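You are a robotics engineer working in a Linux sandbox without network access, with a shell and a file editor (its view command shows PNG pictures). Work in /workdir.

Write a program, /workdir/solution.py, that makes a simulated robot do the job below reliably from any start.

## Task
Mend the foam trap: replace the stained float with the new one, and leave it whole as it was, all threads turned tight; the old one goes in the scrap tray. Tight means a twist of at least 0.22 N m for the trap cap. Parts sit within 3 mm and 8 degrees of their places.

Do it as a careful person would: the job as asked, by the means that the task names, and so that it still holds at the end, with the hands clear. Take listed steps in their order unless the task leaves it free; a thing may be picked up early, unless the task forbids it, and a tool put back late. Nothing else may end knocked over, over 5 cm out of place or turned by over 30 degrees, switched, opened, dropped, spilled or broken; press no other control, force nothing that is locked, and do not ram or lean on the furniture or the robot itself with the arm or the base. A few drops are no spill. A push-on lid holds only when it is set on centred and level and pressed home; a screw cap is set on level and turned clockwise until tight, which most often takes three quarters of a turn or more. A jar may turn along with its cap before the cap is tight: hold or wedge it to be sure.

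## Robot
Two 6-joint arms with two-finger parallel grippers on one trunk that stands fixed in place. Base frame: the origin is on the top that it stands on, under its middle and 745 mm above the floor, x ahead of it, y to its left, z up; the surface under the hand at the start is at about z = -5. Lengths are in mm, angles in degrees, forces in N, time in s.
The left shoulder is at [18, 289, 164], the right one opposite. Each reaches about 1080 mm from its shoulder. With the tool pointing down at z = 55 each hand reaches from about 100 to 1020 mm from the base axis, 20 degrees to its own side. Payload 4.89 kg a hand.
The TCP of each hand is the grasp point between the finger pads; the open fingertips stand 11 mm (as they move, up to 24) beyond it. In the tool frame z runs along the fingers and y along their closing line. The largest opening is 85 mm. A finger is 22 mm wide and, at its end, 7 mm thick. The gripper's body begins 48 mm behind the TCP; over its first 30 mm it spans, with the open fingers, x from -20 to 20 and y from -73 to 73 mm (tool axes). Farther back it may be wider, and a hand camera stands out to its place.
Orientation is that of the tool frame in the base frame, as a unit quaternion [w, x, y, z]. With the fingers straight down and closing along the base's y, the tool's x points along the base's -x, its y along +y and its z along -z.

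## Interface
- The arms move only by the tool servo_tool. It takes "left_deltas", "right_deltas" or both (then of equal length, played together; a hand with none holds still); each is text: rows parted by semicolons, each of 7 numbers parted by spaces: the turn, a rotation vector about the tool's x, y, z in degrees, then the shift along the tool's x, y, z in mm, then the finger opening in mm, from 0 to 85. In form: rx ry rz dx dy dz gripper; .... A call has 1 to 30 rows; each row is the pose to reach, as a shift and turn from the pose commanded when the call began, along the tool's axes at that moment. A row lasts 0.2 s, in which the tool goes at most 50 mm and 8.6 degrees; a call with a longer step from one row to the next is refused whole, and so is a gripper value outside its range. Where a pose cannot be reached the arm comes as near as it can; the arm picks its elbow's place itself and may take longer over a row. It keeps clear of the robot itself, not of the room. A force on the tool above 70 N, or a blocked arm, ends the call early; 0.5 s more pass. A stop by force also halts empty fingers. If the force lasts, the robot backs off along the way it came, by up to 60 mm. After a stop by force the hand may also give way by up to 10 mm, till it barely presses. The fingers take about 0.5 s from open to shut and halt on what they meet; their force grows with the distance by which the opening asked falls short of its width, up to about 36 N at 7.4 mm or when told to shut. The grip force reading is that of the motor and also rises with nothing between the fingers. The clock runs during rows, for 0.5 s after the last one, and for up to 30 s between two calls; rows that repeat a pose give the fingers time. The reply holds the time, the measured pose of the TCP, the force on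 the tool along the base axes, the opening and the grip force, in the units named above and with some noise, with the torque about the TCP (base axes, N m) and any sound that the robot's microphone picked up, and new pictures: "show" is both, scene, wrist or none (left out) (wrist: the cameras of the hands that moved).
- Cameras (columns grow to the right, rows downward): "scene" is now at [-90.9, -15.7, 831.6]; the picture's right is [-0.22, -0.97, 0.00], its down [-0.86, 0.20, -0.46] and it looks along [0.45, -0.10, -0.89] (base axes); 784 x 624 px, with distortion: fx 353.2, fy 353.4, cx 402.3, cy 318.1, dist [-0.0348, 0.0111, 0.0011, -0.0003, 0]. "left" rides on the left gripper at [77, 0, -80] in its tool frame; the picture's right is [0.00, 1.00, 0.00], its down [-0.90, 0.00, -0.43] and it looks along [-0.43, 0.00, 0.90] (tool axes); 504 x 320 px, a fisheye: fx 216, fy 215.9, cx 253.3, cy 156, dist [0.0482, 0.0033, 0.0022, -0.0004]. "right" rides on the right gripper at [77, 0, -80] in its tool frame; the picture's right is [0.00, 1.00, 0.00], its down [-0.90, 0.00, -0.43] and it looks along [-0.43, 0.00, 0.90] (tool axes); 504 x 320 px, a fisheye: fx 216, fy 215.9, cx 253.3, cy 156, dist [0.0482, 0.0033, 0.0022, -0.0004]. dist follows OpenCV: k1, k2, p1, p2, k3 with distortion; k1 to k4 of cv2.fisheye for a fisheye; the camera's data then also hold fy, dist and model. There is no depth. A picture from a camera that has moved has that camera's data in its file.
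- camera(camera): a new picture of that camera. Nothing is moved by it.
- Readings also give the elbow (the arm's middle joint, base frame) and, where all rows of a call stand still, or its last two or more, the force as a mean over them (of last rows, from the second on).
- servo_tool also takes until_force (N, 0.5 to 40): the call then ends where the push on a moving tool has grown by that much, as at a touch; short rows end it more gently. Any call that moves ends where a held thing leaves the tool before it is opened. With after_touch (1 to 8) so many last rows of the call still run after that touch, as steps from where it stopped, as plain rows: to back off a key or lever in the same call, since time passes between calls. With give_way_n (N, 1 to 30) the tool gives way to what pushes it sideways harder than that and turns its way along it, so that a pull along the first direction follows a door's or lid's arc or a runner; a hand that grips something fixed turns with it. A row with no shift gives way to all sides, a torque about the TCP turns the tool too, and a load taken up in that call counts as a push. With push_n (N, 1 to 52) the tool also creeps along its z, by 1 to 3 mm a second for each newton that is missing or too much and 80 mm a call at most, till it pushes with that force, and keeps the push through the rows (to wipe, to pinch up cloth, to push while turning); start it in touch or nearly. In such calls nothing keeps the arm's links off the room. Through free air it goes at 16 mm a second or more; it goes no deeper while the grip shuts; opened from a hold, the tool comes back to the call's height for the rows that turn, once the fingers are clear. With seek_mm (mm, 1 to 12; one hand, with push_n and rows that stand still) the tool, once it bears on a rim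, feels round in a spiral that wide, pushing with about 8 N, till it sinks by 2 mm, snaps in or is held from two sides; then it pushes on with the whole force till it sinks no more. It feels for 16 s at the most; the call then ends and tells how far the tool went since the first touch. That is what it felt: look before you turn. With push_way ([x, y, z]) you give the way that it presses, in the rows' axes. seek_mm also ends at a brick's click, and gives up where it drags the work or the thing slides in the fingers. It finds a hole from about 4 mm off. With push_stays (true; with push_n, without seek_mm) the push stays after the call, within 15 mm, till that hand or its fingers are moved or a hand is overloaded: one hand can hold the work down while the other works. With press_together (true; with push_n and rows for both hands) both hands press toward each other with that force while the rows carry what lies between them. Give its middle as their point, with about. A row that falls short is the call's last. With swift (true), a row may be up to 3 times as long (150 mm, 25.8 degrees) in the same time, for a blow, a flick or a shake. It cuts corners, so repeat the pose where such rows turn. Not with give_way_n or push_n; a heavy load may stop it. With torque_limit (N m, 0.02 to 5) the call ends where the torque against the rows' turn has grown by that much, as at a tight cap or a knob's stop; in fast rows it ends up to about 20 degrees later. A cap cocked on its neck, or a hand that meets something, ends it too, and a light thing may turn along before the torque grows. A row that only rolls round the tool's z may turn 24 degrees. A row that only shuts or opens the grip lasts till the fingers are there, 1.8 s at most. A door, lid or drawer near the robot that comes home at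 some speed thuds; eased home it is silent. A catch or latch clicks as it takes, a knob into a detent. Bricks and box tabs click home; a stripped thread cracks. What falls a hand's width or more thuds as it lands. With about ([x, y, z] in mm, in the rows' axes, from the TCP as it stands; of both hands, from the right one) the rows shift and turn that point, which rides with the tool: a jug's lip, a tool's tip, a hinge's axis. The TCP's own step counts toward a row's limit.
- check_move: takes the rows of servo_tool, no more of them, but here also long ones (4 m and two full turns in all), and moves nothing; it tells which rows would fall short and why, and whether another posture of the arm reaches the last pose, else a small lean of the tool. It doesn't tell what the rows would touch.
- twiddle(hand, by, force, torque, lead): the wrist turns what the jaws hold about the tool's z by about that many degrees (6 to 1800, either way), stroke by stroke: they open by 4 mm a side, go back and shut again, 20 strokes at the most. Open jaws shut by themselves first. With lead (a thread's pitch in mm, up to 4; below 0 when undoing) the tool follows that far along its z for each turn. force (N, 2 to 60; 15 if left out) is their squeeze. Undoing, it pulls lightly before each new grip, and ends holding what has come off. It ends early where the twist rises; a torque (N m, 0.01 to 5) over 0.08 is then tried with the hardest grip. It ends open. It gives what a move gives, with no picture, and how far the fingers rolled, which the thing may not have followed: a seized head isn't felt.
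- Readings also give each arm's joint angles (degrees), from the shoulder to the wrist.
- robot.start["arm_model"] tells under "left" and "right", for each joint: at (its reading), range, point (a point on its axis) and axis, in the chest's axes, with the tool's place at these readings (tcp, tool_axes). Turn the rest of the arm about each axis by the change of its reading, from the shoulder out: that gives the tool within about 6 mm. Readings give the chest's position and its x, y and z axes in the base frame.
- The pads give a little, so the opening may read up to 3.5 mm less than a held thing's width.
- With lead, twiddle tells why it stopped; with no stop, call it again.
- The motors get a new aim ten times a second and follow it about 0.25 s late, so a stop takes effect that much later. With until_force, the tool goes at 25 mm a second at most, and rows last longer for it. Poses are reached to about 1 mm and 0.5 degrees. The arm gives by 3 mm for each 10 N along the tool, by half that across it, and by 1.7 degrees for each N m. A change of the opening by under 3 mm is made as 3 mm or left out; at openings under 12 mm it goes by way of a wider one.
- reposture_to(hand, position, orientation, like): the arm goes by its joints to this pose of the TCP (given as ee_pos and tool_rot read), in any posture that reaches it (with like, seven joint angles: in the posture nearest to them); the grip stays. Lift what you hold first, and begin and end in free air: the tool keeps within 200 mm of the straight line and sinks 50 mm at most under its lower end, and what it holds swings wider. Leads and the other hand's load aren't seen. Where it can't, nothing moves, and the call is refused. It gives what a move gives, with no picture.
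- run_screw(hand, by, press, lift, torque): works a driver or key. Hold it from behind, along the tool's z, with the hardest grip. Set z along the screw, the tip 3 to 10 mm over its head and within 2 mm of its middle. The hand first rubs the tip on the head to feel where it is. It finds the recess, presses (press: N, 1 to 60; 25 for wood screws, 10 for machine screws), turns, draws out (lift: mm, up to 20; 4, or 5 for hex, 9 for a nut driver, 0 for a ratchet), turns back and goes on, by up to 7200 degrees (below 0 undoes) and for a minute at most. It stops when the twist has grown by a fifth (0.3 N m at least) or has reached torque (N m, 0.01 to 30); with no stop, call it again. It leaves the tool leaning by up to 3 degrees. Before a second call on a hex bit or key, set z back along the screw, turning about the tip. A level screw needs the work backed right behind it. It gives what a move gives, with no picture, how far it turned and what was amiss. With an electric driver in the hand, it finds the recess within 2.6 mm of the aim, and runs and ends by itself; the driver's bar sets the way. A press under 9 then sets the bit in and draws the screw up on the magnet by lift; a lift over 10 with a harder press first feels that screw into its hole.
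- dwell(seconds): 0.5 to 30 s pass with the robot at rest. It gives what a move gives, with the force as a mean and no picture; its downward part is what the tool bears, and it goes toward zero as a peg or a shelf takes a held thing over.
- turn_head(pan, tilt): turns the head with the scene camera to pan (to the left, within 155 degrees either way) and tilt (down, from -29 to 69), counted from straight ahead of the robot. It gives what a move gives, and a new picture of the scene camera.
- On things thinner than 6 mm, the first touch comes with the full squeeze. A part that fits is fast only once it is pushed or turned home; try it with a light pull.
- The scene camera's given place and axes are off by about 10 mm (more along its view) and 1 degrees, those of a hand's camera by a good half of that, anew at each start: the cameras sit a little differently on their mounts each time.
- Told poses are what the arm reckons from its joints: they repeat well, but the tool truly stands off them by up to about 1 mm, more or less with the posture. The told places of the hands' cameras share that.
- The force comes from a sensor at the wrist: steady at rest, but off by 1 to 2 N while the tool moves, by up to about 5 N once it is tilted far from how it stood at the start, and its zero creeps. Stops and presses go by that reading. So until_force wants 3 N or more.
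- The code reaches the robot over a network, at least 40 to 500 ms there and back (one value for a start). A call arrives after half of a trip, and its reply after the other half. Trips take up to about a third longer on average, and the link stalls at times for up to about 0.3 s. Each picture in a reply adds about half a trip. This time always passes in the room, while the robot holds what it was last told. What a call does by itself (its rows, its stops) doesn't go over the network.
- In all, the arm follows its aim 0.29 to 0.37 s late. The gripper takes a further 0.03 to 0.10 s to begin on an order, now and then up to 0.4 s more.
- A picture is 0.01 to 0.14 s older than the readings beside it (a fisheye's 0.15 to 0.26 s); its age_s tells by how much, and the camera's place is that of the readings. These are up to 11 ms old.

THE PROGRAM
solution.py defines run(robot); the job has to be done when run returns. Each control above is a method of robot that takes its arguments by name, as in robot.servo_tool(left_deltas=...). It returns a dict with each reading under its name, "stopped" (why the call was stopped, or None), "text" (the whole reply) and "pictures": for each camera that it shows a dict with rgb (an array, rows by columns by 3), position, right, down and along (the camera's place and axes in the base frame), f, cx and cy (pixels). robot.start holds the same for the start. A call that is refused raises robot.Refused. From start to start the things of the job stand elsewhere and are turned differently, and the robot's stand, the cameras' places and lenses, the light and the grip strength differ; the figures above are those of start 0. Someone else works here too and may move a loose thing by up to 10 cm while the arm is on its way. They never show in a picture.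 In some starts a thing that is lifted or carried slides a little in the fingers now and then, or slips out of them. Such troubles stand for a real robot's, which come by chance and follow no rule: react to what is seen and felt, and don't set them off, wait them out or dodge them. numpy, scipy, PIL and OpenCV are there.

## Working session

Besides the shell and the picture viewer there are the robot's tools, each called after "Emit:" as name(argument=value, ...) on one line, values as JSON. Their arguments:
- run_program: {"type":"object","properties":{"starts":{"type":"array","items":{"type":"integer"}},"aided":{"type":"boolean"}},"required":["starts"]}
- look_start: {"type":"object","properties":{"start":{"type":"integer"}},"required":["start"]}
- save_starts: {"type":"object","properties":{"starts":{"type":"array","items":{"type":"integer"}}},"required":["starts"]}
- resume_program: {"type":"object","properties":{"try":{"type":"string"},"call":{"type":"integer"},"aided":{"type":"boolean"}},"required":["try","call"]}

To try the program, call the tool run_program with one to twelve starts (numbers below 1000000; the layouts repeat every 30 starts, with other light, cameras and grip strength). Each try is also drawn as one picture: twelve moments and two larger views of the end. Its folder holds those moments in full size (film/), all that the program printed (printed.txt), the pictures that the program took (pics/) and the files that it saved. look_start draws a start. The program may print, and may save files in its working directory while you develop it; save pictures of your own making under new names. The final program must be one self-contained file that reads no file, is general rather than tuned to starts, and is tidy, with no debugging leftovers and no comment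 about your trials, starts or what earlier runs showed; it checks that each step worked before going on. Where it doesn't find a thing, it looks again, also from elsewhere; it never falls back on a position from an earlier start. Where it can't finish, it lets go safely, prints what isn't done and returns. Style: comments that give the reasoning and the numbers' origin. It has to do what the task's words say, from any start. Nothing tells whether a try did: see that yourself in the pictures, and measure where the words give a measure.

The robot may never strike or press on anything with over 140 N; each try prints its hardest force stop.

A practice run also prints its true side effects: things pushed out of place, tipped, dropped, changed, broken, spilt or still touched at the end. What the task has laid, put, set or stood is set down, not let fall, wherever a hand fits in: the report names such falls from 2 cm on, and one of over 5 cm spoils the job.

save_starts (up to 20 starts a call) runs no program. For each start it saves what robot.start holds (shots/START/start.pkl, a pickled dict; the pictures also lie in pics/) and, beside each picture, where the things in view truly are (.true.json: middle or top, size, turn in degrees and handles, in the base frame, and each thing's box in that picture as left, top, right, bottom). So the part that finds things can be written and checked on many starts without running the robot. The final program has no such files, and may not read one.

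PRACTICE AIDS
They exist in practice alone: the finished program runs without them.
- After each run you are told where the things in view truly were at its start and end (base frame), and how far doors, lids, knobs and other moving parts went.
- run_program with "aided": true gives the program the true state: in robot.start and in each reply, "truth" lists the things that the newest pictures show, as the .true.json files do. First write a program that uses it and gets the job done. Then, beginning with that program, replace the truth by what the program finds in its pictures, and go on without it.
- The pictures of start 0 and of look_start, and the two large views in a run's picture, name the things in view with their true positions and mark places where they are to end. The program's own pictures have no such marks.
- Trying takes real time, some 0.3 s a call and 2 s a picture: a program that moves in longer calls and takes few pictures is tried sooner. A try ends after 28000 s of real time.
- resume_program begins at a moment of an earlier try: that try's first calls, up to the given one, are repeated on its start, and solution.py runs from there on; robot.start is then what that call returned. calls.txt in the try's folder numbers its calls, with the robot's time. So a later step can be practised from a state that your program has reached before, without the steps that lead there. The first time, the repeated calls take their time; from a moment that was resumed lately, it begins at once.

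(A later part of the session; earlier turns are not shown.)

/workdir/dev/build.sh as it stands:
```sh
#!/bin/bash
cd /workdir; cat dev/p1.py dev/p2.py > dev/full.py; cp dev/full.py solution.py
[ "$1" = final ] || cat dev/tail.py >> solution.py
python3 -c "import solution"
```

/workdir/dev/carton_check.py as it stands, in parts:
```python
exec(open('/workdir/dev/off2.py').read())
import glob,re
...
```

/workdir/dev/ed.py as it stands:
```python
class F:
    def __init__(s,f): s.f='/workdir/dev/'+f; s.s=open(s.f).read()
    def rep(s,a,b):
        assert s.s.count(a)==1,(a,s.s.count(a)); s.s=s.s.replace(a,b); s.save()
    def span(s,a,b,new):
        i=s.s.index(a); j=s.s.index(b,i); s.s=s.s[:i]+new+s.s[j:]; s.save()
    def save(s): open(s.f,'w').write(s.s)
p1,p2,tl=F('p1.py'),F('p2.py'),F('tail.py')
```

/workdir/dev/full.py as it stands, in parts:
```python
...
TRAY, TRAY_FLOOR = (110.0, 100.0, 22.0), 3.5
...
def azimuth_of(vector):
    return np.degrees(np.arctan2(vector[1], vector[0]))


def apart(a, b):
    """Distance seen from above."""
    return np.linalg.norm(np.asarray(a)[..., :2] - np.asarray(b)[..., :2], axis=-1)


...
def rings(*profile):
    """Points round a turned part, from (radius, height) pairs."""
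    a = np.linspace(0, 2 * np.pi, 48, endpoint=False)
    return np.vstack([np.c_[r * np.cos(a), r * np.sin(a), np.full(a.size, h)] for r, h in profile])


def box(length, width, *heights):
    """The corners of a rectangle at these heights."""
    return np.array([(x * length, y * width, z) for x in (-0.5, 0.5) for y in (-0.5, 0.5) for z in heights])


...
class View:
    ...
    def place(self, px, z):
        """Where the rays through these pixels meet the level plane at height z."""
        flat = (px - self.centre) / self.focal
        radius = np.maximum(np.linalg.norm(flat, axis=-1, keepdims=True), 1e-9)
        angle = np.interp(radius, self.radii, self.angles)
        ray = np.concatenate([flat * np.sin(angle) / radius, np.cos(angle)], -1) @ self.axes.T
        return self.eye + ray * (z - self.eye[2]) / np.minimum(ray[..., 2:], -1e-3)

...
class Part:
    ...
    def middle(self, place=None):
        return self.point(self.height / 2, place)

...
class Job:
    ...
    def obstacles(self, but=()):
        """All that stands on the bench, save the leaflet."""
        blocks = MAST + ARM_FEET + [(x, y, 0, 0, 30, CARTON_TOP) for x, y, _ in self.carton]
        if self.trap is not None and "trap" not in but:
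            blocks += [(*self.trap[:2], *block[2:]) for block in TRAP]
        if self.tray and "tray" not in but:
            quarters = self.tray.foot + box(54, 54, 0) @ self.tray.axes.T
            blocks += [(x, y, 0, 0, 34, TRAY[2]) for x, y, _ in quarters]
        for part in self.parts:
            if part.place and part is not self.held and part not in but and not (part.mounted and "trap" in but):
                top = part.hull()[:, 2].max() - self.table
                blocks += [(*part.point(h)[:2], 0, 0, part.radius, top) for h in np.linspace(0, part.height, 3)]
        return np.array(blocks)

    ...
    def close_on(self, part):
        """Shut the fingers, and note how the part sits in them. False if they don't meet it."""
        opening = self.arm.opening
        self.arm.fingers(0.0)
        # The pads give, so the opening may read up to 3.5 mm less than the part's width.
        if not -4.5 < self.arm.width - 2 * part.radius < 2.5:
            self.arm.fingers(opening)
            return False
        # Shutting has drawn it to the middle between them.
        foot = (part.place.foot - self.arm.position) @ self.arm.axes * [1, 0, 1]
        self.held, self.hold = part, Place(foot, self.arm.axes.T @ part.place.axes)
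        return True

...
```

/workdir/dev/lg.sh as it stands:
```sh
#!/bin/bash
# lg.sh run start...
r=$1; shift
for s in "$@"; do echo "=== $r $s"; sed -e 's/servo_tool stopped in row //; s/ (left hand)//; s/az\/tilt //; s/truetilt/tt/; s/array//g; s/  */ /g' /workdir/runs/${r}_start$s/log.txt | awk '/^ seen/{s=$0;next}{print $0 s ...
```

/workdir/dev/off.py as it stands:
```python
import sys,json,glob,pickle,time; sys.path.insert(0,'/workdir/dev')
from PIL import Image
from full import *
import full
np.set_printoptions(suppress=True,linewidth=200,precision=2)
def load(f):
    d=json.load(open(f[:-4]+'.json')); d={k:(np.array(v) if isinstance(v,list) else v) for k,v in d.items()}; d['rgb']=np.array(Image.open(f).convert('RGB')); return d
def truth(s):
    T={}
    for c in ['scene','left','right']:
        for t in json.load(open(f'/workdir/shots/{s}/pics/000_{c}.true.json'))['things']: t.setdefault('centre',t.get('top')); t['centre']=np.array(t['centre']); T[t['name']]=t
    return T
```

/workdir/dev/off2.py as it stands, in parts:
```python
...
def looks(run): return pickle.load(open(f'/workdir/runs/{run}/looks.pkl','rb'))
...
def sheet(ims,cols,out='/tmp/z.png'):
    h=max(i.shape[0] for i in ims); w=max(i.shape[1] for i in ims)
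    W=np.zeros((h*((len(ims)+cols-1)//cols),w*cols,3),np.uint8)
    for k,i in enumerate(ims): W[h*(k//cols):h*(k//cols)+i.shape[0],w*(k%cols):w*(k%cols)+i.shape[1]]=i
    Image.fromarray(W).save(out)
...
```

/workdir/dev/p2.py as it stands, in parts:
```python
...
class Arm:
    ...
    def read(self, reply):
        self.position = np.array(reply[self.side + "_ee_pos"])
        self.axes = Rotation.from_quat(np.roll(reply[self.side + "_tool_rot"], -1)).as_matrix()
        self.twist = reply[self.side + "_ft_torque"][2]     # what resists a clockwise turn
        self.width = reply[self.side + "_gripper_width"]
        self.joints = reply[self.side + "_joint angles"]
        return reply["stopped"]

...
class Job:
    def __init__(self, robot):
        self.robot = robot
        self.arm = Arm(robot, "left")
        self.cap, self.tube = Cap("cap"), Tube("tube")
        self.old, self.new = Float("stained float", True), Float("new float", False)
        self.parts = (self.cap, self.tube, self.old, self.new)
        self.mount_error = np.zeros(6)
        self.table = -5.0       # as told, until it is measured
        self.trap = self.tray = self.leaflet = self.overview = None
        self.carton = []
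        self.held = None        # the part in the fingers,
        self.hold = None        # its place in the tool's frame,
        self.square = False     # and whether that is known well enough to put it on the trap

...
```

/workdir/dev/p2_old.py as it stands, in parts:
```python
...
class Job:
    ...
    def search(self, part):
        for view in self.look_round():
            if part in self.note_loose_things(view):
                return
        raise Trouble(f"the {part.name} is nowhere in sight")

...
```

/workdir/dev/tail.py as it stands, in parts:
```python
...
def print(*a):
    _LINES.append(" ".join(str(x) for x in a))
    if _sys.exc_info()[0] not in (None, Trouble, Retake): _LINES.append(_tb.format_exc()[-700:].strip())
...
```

```bash
cd /workdir && python3 - <<'E'
exec(open('/workdir/dev/off2.py').read())
ims=[]
for r in ['039_start86','039_start85']:
    L=looks(r); ks=[k for k,l in enumerate(L) if l['held']=='stained float']; print(r,ks)
    for k in [ks[1]-1,*ks[1:4]]:
        im=cv2.resize(np.array(L[k]['pic']['rgb'],np.uint8),None,fx=0.8,fy=0.8,interpolation=cv2.INTER_AREA); cv2.putText(im,f"{r} {k%len(L)}",(3,12),0,0.45,(255,255,0),1); ims.append(im)
sheet(ims,4)
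E
```

```text
039_start86 [16, 25, 26, 27, 28, 29, 30, 31, 32, 33, 34, 35, 36, 37, 38, 39, 40, 41]
039_start85 [16, 21, 22, 23, 24, 25, 26, 27, 28, 29, 30]
```

View /tmp/z.png

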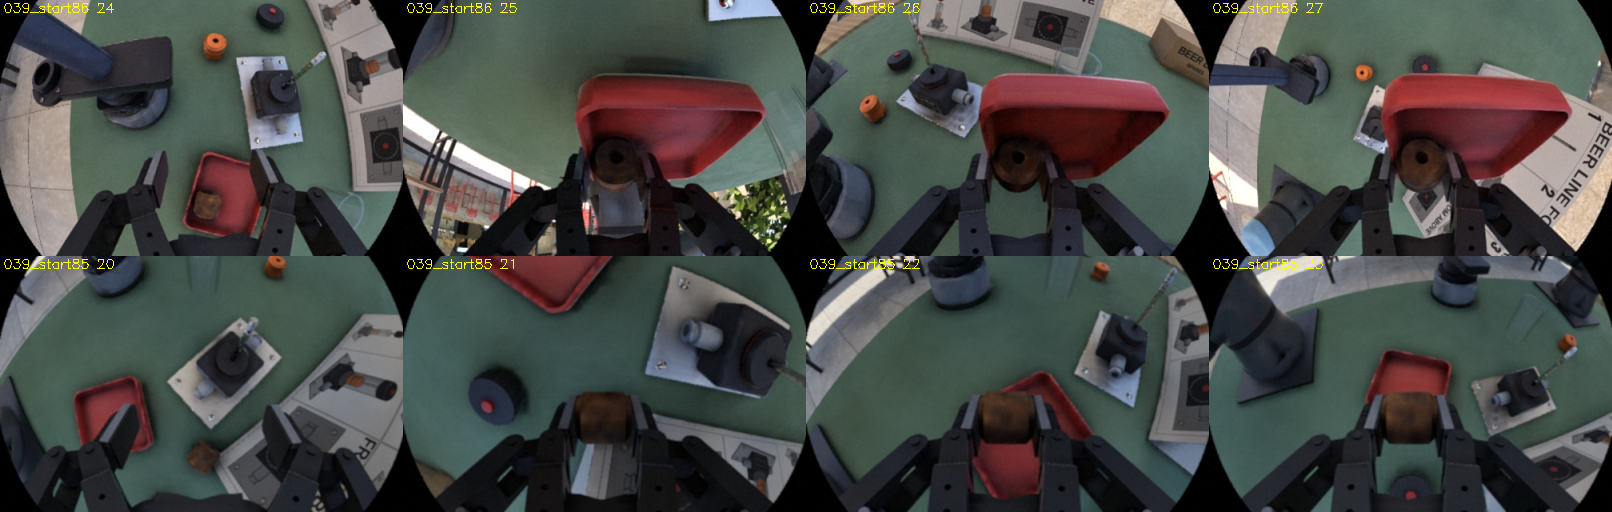

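```bash
cd /workdir && python3 - <<'E'
import glob,re,collections
W=collections.defaultdict(list)
for f in glob.glob('runs/0[23]*/log.txt'):
    for l in open(f):
        m=re.search(r'hold (cap|tube|stained float|new float) slid.* w ([\d.]+)',l)
        if m and '039_start86' not in f: W[m.group(1)].append(float(m.group(2)))
for k,v in W.items(): v.sort(); print(k,len(v),v[:3],v[len(v)//2],v[-6:])
E
python3 - <<'E'
exec(open('/workdir/dev/off2.py').read())
import glob
E=[]
for f in sorted(glob.glob('runs/03[3-9]*/looks.pkl')):
    LL=looks(f.split('/')[1]); e=[]
    for a,b in zip(LL,LL[1:]):
        t=a['truth'].get('scrap tray')
        if t and b['tray'] and (a['tray'] is None or not np.array_equal(a['tray'][0],b['tray'][0])):
            E.append((apart(b['tray'][0],t['centre']),(azimuth_of(b['tray'][1][:,0])-t['yaw']+45)%90-45,(azimuth_of(b['tray'][1][:,0])-t['yaw']+45)%180>90))
E=np.array(E); print(len(E),np.percentile(np.abs(E[:,:2]),[50,80,95,99],axis=0),E[:,2].mean())
E
```

```text
cap 379 [51.8, 51.8, 51.8] 53.5 [54.1, 54.3, 54.3, 54.3, 54.3, 54.3]
tube 310 [51.1, 51.1, 51.1] 52.3 [52.6, 52.6, 52.6, 52.6, 52.6, 52.6]
stained float 83 [32.6, 32.7, 32.7] 33.5 [34.0, 34.0, 34.1, 34.1, 34.1, 34.1]
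new float 219 [32.6, 32.6, 32.6] 33.5 [34.1, 34.1, 34.1, 34.1, 34.1, 34.1]
457 [[ 3.5   0.88]
 [ 6.61  2.01]
 [11.08  3.83]
 [17.78  8.77]] 0.20568927789934355
```

```bash
cd /workdir && python3 - <<'E'
exec(open('/workdir/dev/ed.py').read())
p2.rep('''        if self.tray and "tray" not in but:
            quarters = self.tray.foot + box(54, 54, 0) @ self.tray.axes.T
            blocks += [(x, y, 0, 0, 34, TRAY[2]) for x, y, _ in quarters]
''','''        if self.tray:
            # Four round blocks cover the tray; for work inside it, a ring of them stands for its walls.
            spots, radius = (rings((70, 0)), 20) if "tray" in but else (box(54, 54, 0) @ self.tray.axes.T, 34)
            blocks += [(x, y, 0, 0, radius, TRAY[2]) for x, y, _ in self.tray.foot + spots]
''')
p2.rep('''        # The pads give, so the opening may read up to 3.5 mm less than the part's width.
        if not -4.5 < self.arm.width - 2 * part.radius < 2.5:
''','''        # The pads give, so the opening may read up to 3.5 mm less than the part's
        # width. If it reads more, they have caught something else too, like the tray's wall.
        if not -4.5 < self.arm.width - 2 * part.radius < 1.1:
''')
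p2.rep('''        foot = (part.place.foot - self.arm.position) @ self.arm.axes * [1, 0, 1]
''','''        foot = (part.place.foot - self.arm.position) @ self.arm.axes
        foot[1] -= (part.middle() - self.arm.position) @ self.arm.axes[:, 1]
''')
E
dev/build.sh; awk 'length>120' dev/full.py; cat dev/drop.py >> solution.py; cat >> solution.py <<'E'
SEED = 11
PROB = {"cap": 0.6, "tube": 0.6, "stained float": 0.4, "new float": 0.5}
E
```

```text
(no output)
```

Emit:
run_program(starts=[85,86,88,90,91,92,93,94,95,96], aided=true)

```text
start 85: the program ran to its end; ended at 686 s after 366 calls; force stops 0; side effects: none; picture: runs/040_start85/film.png
truly, at the start (base frame, mm): new float middle [208.0, 215.0, 8.0], turned -85.0 degrees; sight tube middle [276.0, 7.0, 77.0], turned -92.0 degrees; trap cap middle [276.0, 7.0, 131.0], turned -92.0 degrees; stained float middle [276.0, 7.0, 57.0], turned -92.0 degrees; scrap tray top [213.0, -162.0, -4.0], turned -120.0 degrees; leaflet middle [473.0, 96.0, 125.0], turned -98.0 degrees; beer line spares box middle [672.0, -476.0, 37.0], turned -85.0 degrees
truly, at the end (base frame, mm): new float middle [276.0, 7.0, 57.0], turned -85.0 degrees; sight tube middle [276.0, 6.0, 77.0], turned -97.0 degrees; trap cap middle [276.0, 7.0, 131.0], turned 151.0 degrees; stained float middle [215.0, -167.0, 12.0], turned -150.0 degrees; scrap tray top [212.0, -162.0, -4.0], turned -120.0 degrees; scrap tray middle [212.0, -162.0, 3.0], turned -120.0 degrees; leaflet middle [473.0, 96.0, 125.0], turned -98.0 degrees
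The stained float has slipped out of the fingers.
The cap has slipped out of the fingers.
The trap is whole and tight with the new float in it; the stained one is in the tray.

start 86: the program ran to its end; ended at 986 s after 589 calls; force stops 0; side effects: none; picture: runs/040_start86/film.png
truly, at the start (base frame, mm): new float middle [128.0, 70.0, 16.0], turned -21.0 degrees; sight tube middle [211.0, -16.0, 84.0], turned -87.0 degrees; trap cap middle [211.0, -16.0, 139.0], turned -87.0 degrees; stained float middle [211.0, -16.0, 65.0], turned -87.0 degrees; scrap tray top [129.0, -158.0, 3.0], turned -110.0 degrees; leaflet middle [456.0, 22.0, 132.0], turned -88.0 degrees; beer line spares box middle [644.0, -465.0, 44.0], turned -80.0 degrees
truly, at the end (base frame, mm): new float middle [211.0, -16.0, 65.0], turned -51.0 degrees; sight tube middle [211.0, -16.0, 84.0], turned -102.0 degrees; trap cap middle [211.0, -16.0, 139.0], turned 37.0 degrees; stained float middle [136.0, -156.0, 20.0], turned 121.0 degrees; scrap tray top [129.0, -163.0, 3.0], turned -110.0 degrees; scrap tray middle [129.0, -163.0, 10.0], turned -110.0 degrees
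The stained float has slipped out of the fingers.
The cap has slipped out of the fingers.
The trap is whole and tight with the new float in it; the stained one is in the tray.

start 88: the program ran to its end; ended at 748 s after 394 calls; force stops 0; side effects: none; picture: runs/040_start88/film.png
truly, at the start (base frame, mm): new float middle [263.0, 253.0, 8.0], turned 26.0 degrees; sight tube middle [275.0, 133.0, 77.0], turned -90.0 degrees; trap cap middle [275.0, 133.0, 131.0], turned -90.0 degrees; stained float middle [275.0, 133.0, 57.0], turned -90.0 degrees; scrap tray top [271.0, -23.0, -4.0], turned -98.0 degrees; leaflet middle [620.0, 73.0, 124.0], turned -95.0 degrees; scrap tray middle [271.0, -23.0, 3.0], turned -98.0 degrees
truly, at the end (base frame, mm): new float middle [274.0, 133.0, 57.0], turned 26.0 degrees; sight tube middle [275.0, 133.0, 77.0], turned -95.0 degrees; trap cap middle [275.0, 133.0, 131.0], turned 145.0 degrees; stained float middle [251.0, -54.0, 13.0], turned 89.0 degrees; scrap tray top [270.0, -23.0, -4.0], turned -98.0 degrees; scrap tray middle [270.0, -23.0, 3.0], turned -98.0 degrees; leaflet middle [620.0, 73.0, 124.0], turned -95.0 degrees
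The tube has slipped out of the fingers.
The stained float has slipped out of the fingers.
Going on, though the hand can't get at the stained float.
The trap is whole and tight with the new float in it; the stained one is in the tray.

start 90: the program ran to its end; ended at 684 s after 396 calls; force stops 0; side effects: none; picture: runs/040_start90/film.png
truly, at the start (base frame, mm): new float middle [195.0, 242.0, 7.0], turned -46.0 degrees; sight tube middle [184.0, -26.0, 75.0], turned -83.0 degrees; trap cap middle [184.0, -26.0, 130.0], turned -83.0 degrees; stained float middle [184.0, -26.0, 56.0], turned -83.0 degrees; scrap tray top [99.0, -216.0, -6.0], turned -98.0 degrees; leaflet middle [538.0, -47.0, 123.0], turned -82.0 degrees
truly, at the end (base frame, mm): new float middle [184.0, -25.0, 56.0], turned -64.0 degrees; sight tube middle [184.0, -26.0, 75.0], turned 130.0 degrees; trap cap middle [184.0, -26.0, 130.0], turned 161.0 degrees; stained float middle [93.0, -216.0, 11.0], turned -68.0 degrees; scrap tray top [99.0, -216.0, -6.0], turned -98.0 degrees; scrap tray middle [99.0, -216.0, 1.0], turned -98.0 degrees
The tube has slipped out of the fingers.
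The cap has slipped out of the fingers.
The trap is whole and tight with the new float in it; the stained one is in the tray.

start 91: the program did not end by itself; ended at 964 s after 1500 calls; force stops 0; side effects: trap float is still touched; picture: runs/040_start91/film.png
truly, at the start (base frame, mm): new float middle [104.0, 90.0, 13.0], turned 140.0 degrees; sight tube middle [234.0, 43.0, 81.0], turned -96.0 degrees; trap cap middle [234.0, 43.0, 136.0], turned -96.0 degrees; stained float middle [234.0, 43.0, 62.0], turned -96.0 degrees; scrap tray top [228.0, -123.0, 0.0], turned -97.0 degrees; leaflet middle [480.0, 101.0, 129.0], turned -103.0 degrees
truly, at the end (base frame, mm): 
The cap has slipped out of the fingers.
The tube has slipped out of the fingers.
The stained float has slipped out of the fingers.
The new float has slipped out of the fingers.
Stopped: there is no free place for the new float. Not done: putting the new float on the rod; putting the tube back; screwing the cap on tight; making sure that the stained float is in the tray.
Traceback (most recent call last):
  File "solution.py", line 1494, in run
    try: _run(_Spy(robot))
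         ~~~~^^^^^^^^^^^^^
  File "solution.py", line 1435, in run
    job.withdraw()
    ~~~~~~~~~~~~^^
  File "solution.py", line 1415, in withdraw
    self.lay_aside()
    ~~~~~~~~~~~~~~^^
  File "solution.py", line 1274, in lay_aside
    if self.hover_over(spot, SAG + self.new.height):
       ~~~~~~~~~~~~~~~^^^^^^^^^^^^^^^^^^^^^^^^^^^^^
  File "solution.py", line 1247, in hover_over
    pose = self.choose([filter(self.leaves_handy, poses), poses], 2 * self.held.radius + 16, but)
  File "solution.py", line 1040, in choose
    return next((pose for _, pose in ranked if self.way_to(pose)), None)
  File "solution.py", line 1040, in <genexpr>
    return next((pose for _, pose in ranked if self.way_to(pose)), None)
                                               ~~~~~~~~~~~^^^^^^
  File "solution.py", line 1021, in way_to
    return next((way for way in ways if self.arm.reaches(*way)), None)
  File "solution.py", line 1021, in <genexpr>
    return next((way for way in ways if self.arm.reaches(*way)), None)
                                        ~~~~~~~~~~~~~~~~^^^^^^
  File "solution.py", line 577, in reaches
    return "fall short" not in self.robot.check_move(**self.deltas(self.between(some, 200, 60)))["text"]
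                               ~~~~~~~~~~~~~~~~~~~~~^^^^^^^^^^^^^^^^^^^^^^^^^^^^^^^^^^^^^^^^^^^^
  File "solution.py", line 1455, in f
    if s.n > 1500 or s.clock > 1800: raise KeyboardInterrupt("watchdog")
                                     ^^^^^^^^^^^^^^^^^^^^^^^^^^^^^^^^^^^
KeyboardInterrupt: watchdog

start 92: the program ran to its end; ended at 826 s after 436 calls; force stops 0; side effects: none; picture: runs/040_start92/film.png
truly, at the start (base frame, mm): new float middle [315.0, 117.0, 8.0], turned -174.0 degrees; sight tube middle [175.0, 91.0, 77.0], turned -87.0 degrees; trap cap middle [175.0, 91.0, 131.0], turned -87.0 degrees; stained float middle [175.0, 91.0, 57.0], turned -87.0 degrees; scrap tray top [118.0, -142.0, -4.0], turned -63.0 degrees; leaflet middle [494.0, 184.0, 124.0], turned -82.0 degrees
truly, at the end (base frame, mm): new float middle [175.0, 91.0, 57.0], turned -137.0 degrees; sight tube middle [175.0, 91.0, 77.0], turned -86.0 degrees; trap cap middle [175.0, 91.0, 131.0], turned -154.0 degrees; stained float middle [116.0, -147.0, 12.0], turned -88.0 degrees; scrap tray top [118.0, -142.0, -4.0], turned -63.0 degrees; scrap tray middle [118.0, -142.0, 3.0], turned -63.0 degrees
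The new float has slipped out of the fingers.
The cap has slipped out of the fingers.
The trap is whole and tight with the new float in it; the stained one is in the tray.

start 93: the program ran to its end; ended at 518 s after 264 calls; force stops 0; side effects: none; picture: runs/040_start93/film.png
truly, at the start (base frame, mm): new float middle [355.0, 5.0, 15.0], turned -48.0 degrees; sight tube middle [258.0, -25.0, 83.0], turned -92.0 degrees; trap cap middle [258.0, -25.0, 138.0], turned -92.0 degrees; stained float middle [258.0, -25.0, 64.0], turned -92.0 degrees; scrap tray top [272.0, -210.0, 2.0], turned -127.0 degrees; leaflet middle [553.0, -16.0, 131.0], turned -106.0 degrees; beer line spares box middle [650.0, -510.0, 43.0], turned -85.0 degrees
truly, at the end (base frame, mm): new float middle [258.0, -26.0, 64.0], turned -50.0 degrees; sight tube middle [220.0, 51.0, 38.0], turned -88.0 degrees; trap cap middle [346.0, 115.0, 13.0], turned 176.0 degrees; stained float middle [272.0, -194.0, 19.0], turned -59.0 degrees; scrap tray top [272.0, -210.0, 2.0], turned -127.0 degrees; beer line spares box middle [650.0, -510.0, 43.0], turned -85.0 degrees; leaflet middle [553.0, -16.0, 131.0], turned -106.0 degrees; scrap tray middle [272.0, -210.0, 9.0], turned -127.0 degrees
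The stained float has slipped out of the fingers.
The tube has slipped out of the fingers.
Stopped: the hand can't get at the tube. Not done: putting the tube back; screwing the cap on tight; making sure that the stained float is in the tray.

start 94: the program ran to its end; ended at 640 s after 379 calls; force stops 0; side effects: none; picture: runs/040_start94/film.png
truly, at the start (base frame, mm): new float middle [320.0, 106.0, 15.0], turned 71.0 degrees; sight tube middle [220.0, 92.0, 83.0], turned -88.0 degrees; trap cap middle [220.0, 92.0, 138.0], turned -88.0 degrees; stained float middle [220.0, 92.0, 64.0], turned -88.0 degrees; scrap tray top [281.0, -117.0, 2.0], turned -63.0 degrees; leaflet middle [488.0, -26.0, 131.0], turned -91.0 degrees; scrap tray middle [281.0, -117.0, 9.0], turned -63.0 degrees
truly, at the end (base frame, mm): new float middle [320.0, 106.0, 15.0], turned 71.0 degrees; sight tube middle [295.0, 220.0, 24.0], turned 72.0 degrees; trap cap middle [420.0, 295.0, 13.0], turned -164.0 degrees; stained float middle [220.0, 92.0, 64.0], turned -88.0 degrees; scrap tray top [281.0, -117.0, 2.0], turned -63.0 degrees; leaflet middle [488.0, -26.0, 131.0], turned -91.0 degrees
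The tube has slipped out of the fingers.
Stopped: the tube doesn't come to its place. Not done: taking the tube off; scrapping the stained float; putting the new float on the rod; putting the tube back; screwing the cap on tight; making sure that the stained float is in the tray.

start 95: the program ran to its end; ended at 810 s after 399 calls; force stops 0; side effects: none; picture: runs/040_start95/film.png
truly, at the start (base frame, mm): new float middle [194.0, 23.0, 8.0], turned -8.0 degrees; sight tube middle [296.0, 20.0, 76.0], turned -92.0 degrees; trap cap middle [296.0, 20.0, 131.0], turned -92.0 degrees; stained float middle [296.0, 20.0, 57.0], turned -92.0 degrees; scrap tray top [282.0, -250.0, -5.0], turned -82.0 degrees; beer line spares box middle [693.0, -461.0, 36.0], turned -85.0 degrees; leaflet middle [613.0, -93.0, 124.0], turned -89.0 degrees
truly, at the end (base frame, mm): new float middle [295.0, 20.0, 57.0], turned 7.0 degrees; sight tube middle [296.0, 20.0, 76.0], turned 33.0 degrees; trap cap middle [296.0, 20.0, 131.0], turned 8.0 degrees; stained float middle [281.0, -257.0, 12.0], turned -92.0 degrees; scrap tray top [282.0, -250.0, -5.0], turned -82.0 degrees; scrap tray middle [282.0, -250.0, 2.0], turned -82.0 degrees; leaflet middle [613.0, -93.0, 124.0], turned -89.0 degrees
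The tube has slipped out of the fingers.
The cap has slipped out of the fingers.
The trap is whole and tight with the new float in it; the stained one is in the tray.

start 96: the program ran to its end; ended at 818 s after 469 calls; force stops 0; side effects: none; picture: runs/040_start96/film.png
truly, at the start (base frame, mm): new float middle [288.0, 117.0, 15.0], turned 90.0 degrees; sight tube middle [198.0, 0.0, 83.0], turned -92.0 degrees; trap cap middle [198.0, 0.0, 138.0], turned -92.0 degrees; stained float middle [198.0, 0.0, 64.0], turned -92.0 degrees; scrap tray top [131.0, -174.0, 2.0], turned -80.0 degrees; leaflet middle [526.0, 9.0, 131.0], turned -106.0 degrees; beer line spares box middle [595.0, -481.0, 43.0], turned -85.0 degrees
truly, at the end (base frame, mm): 
The cap has slipped out of the fingers.
The new float has slipped out of the fingers.
The tube has slipped out of the fingers.
The trap is whole and tight with the new float in it; the stained one is in the tray.
```

```bash
cd /workdir && dev/lg.sh 040 91 | tail -9 | cut -c1-170; dev/lg.sh 040 93 | tail -6 | cut -c1-170; dev/lg.sh 040 94 | grep -vE "found|land" | tail -22 | cut -c1-150; dev/lg.sh 040 86 | grep -E "fail|examine.*True|leant" | cut -c1-150; for s in 85 88 90 92 95 96; do dev/lg.sh 040 $s | grep -E "fail|leant|fell short" | cut -c1-170; done
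```

```text
[270 475s pic46] hold new float slid 0.0 az [195. 40.] mid_t [-3.7 0. 14.4] h 28.0 w 33.5 
 [276 484s] servo_tool [183.5, 65.8, 155.0] [-0.1, 1.6, 0.6] w 84.8 {'heard': 'thud'}
[277 486s pic46] HARNESS DROP new float Pose(tcp=([182.9, 65.9, 154.6]), azimuth=np.float64(195.0), tilt=np.int64(-20))
The new float has slipped out of the fingers.
[294 507s pic50] inspect new float False [191.6 68. 16.5] 
[332 556s pic58] examine new float True [-93.8 258.8 17. ] [1. 0.1 0. ]
[332 556s pic58] found new float [-93.8 258.8 17. ] [1. 0.1 0. ]
[347 580s pic59] hold new float slid 0.0 az [183.2 -30. ] mid_t [ 1.3 0. 13.3] h 27.5 w 32.8 UNSQUARE
Stopped: there is no free place for the new float. Not done: putting the new float on the rod; putting the tube back; screwing the cap on tight; making sure that the stai
[230 454s pic35] HARNESS DROP tube Pose(tcp=([243.2, 44.1, 187.9]), azimuth=np.float64(141.66666666666666), tilt=np.int64(45))
The tube has slipped out of the fingers.
[244 478s pic39] examine tube False [226.3 57.7 45. ] ERR [6.3 6.7 5.9] tt 70
[263 514s pic44] examine tube True [ 538. -218.2 26. ] [ 1. -0.3 0. ] ERR [ 318. -269.2 -13.1] tt 70
[263 514s pic44] found tube [ 538. -218.2 26. ] [ 1. -0.3 0. ] ERR [ 318. -269.2 -13.1] tt 70
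Stopped: the hand can't get at the tube. Not done: putting the tube back; screwing the cap on tight; making sure that the stained float is in the tray.
[139 284s pic18] hold tube slid 0.0 az [157.8 0. ] mid_t [-0. -0. 10.5] h 27.5 w 51.6 UNSQUARE ERR [ 1.2 -0.3 0.1] tt 90
[144 289s pic19] hold tube slid 0.0 az [165. 0.2] mid_t [-0. -0. 10.5] h 61.0 w 51.6 UNSQUARE ERR [1. 0.1 0.6] tt 90
[161 317s pic23] examine tube True [300.4 235.6 26. ] [-1. 0.3 0. ] ERR [ 0.4 -2.4 0.6] tt 90
[172 334s pic24] hold tube slid 0.0 az [164.2 0. ] mid_t [ 0.1 -0. 10.1] h 28.1 w 51.6 UNSQUARE ERR [ 0.8 -0.7 0.7] tt 90
[177 339s pic25] hold tube slid 0.0 az [165. 0.3] mid_t [ 0.1 -0. 10.1] h 61.1 w 51.6 UNSQUARE ERR [ 0.9 -0.6 0.7] tt 90
[194 367s pic29] examine tube True [294.3 217.2 26. ] [-1. 0.3 0. ] ERR [ 0.3 -1.8 0.6] tt 90
[208 388s pic30] hold tube slid 0.0 az [164.4 0. ] mid_t [-0.7 0. 10.4] h 27.4 w 52.5 UNSQUARE ERR [ 1. -0.2 0.1] tt 90
[216 396s pic31] hold tube slid 0.0 az [165. 0.1] mid_t [-0.7 0. 10.4] h 61.1 w 52.5 UNSQUARE ERR [ 0.4 0.2 -0.3] tt 90
[233 425s pic35] examine tube True [300.9 235.8 26. ] [ 1. -0.3 0. ] ERR [ 0.9 -2.2 0.6] tt 90
[247 445s pic36] hold tube slid 0.0 az [165.3 0. ] mid_t [-0.3 0. 9.6] h 28.0 w 51.3 UNSQUARE ERR [ 1.7 -0.8 0.6] tt 90
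[252 450s pic37] hold tube slid 0.0 az [165. -0.4] mid_t [-0.3 0. 9.6] h 60.5 w 51.3 UNSQUARE ERR [ 1.8 -0.8 0.1] tt 90
[269 478s pic41] examine tube True [299.9 236.1 26. ] [ 1. -0.3 0. ] ERR [-0.1 -1.9 0.6] tt 90
[286 502s pic42] hold tube slid 0.0 az [164.7 0. ] mid_t [-0.2 -0. 10.5] h 27.1 w 51.6 UNSQUARE ERR [ 0.6 -0.7 -0. ] tt 90
[294 511s pic43] hold tube slid 0.0 az [165. -0.2] mid_t [-0.2 -0. 10.5] h 61.2 w 51.6 UNSQUARE ERR [ 0.9 0.1 -0.2] tt 90
[311 540s pic47] examine tube True [295.6 215.7 26. ] [-1. 0.3 0. ] ERR [ 0.6 -2.3 0.6] tt 90
[322 556s pic48] hold tube slid 0.0 az [165.1 0. ] mid_t [ 0.1 -0. 10.5] h 27.5 w 51.9 UNSQUARE ERR [ 1.1 -0.1 0.1] tt 90
[327 561s pic49] hold tube slid 0.0 az [165. 0.2] mid_t [ 0.1 -0. 10.5] h 60.9 w 51.9 UNSQUARE ERR [1.9 0.1 0.6] tt 90
[344 588s pic53] examine tube True [298.4 230.5 26. ] [-1. 0.3 0. ] ERR [ 0.4 -1.5 0.6] tt 90
[357 608s pic54] hold tube slid 0.0 az [164.4 0. ] mid_t [ 0.2 0. 10.1] h 27.2 w 44.1 UNSQUARE ERR [ 1.2 -0.3 24. ] tt 88
[362 613s pic55] hold tube slid 0.0 az [165. -0.3] mid_t [ 0.2 0. 10.1] h 60.6 w 44.1 UNSQUARE ERR [ 0.4 -0.9 24.4] tt 88
[378 637s pic59] examine tube True [295.3 218. 26. ] [ 1. -0.3 0. ] ERR [ 0.3 -2. 0.6] tt 90
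Stopped: the tube doesn't come to its place. Not done: taking the tube off; scrapping the stained float; putting the new float on the rod; putting the
[153 278s pic20] examine stained float True [ 141.3 -195.9 17. ] [-0.1 1. 0. ] ERR [-0.7 0.1 -4.1] tt 90
[158 287s pic20] reach failed stained float Pose(tcp=([ 141. , -192.5, 44.3]), azimuth=np.float64(94.78927685883173), tilt=np.float64(15.0))
[172 302s pic24] examine stained float True [ 139.8 -195.7 17. ] [0.8 0.5 0. ] ERR [-2.2 0.3 -4.1] tt 90
[177 311s pic24] reach failed stained float Pose(tcp=([ 139.3, -194.9, 43.6]), azimuth=np.float64(122.6329882238932), tilt=np.float64(30.0))
[190 329s pic28] examine stained float True [ 138.8 -197.3 17. ] [0.9 0.5 0. ] ERR [-3.2 -0.3 -4.1] tt 90
[198 344s pic28] reach failed stained float Pose(tcp=([ 139.9, -199. , 33.9]), azimuth=np.float64(119.4783722127738), tilt=np.float64(55.0))
[211 363s pic32] examine stained float True [ 137.6 -195.6 17. ] [-0.9 -0.4 0. ] ERR [-4.4 1.4 -4.1] tt 90
[248 417s pic38] examine stained float True [ 135.3 -155.4 17. ] [0.9 0.5 0. ] ERR [-0.7 0.6 -4.1] tt 90
[344 568s pic57] examine cap True [336.3 -33.5 14.5] [ 0. 0. -1.] ERR [ 1.3 0.5 -0.6] tt 177
[378 620s pic63] examine cap True [ 269.3 -168.2 14.5] [ 0. 0. -1.]
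[389 639s pic63] close failed cap
[401 654s pic67] examine cap True [ 221.7 -204.6 14.5] [ 0. -0. -1.] ERR [-1.3 0.4 -0.6] tt 180
[433 706s pic73] examine cap True [ 274.7 -210.3 27. ] [1. 0.3 0. ] ERR [ 0.7 -0.3 -0.1] tt 90
[466 753s pic79] examine cap True [ 272.5 -194.6 27. ] [ 0.9 -0.5 0. ] ERR [-0.5 -0.6 -0.1] tt 90
[588 984s pic94] examine stained float True [ 132. -156. 17.] [-0.9 -0.5 0. ] ERR [-4. 0. -4.1] tt 90
[271 493s pic44] reach failed cap Pose(tcp=([ 353.5, -197.9, 19.6]), azimuth=np.float64(120.0), tilt=0)
[172 337s pic25] reach failed stained float Pose(tcp=([251.1, -57.2, 28. ]), azimuth=np.float64(88.4351963532747), tilt=np.float64(55.0))
[192 368s pic29] reach failed stained float Pose(tcp=([250.6, -47.6, 29.3]), azimuth=np.float64(264.8967554282695), tilt=np.float64(0.0))
[209 395s pic33] reach failed stained float Pose(tcp=([250.5, -55.8, 28.3]), azimuth=np.float64(83.6542759003067), tilt=np.float64(55.0))
[226 422s pic37] reach failed stained float Pose(tcp=([251.4, -47.6, 29.3]), azimuth=np.float64(263.8543973141534), tilt=np.float64(0.0))
[165 301s pic20] reach failed new float Pose(tcp=([292.5, 112.5, 27.4]), azimuth=np.float64(135.0), tilt=40)
```

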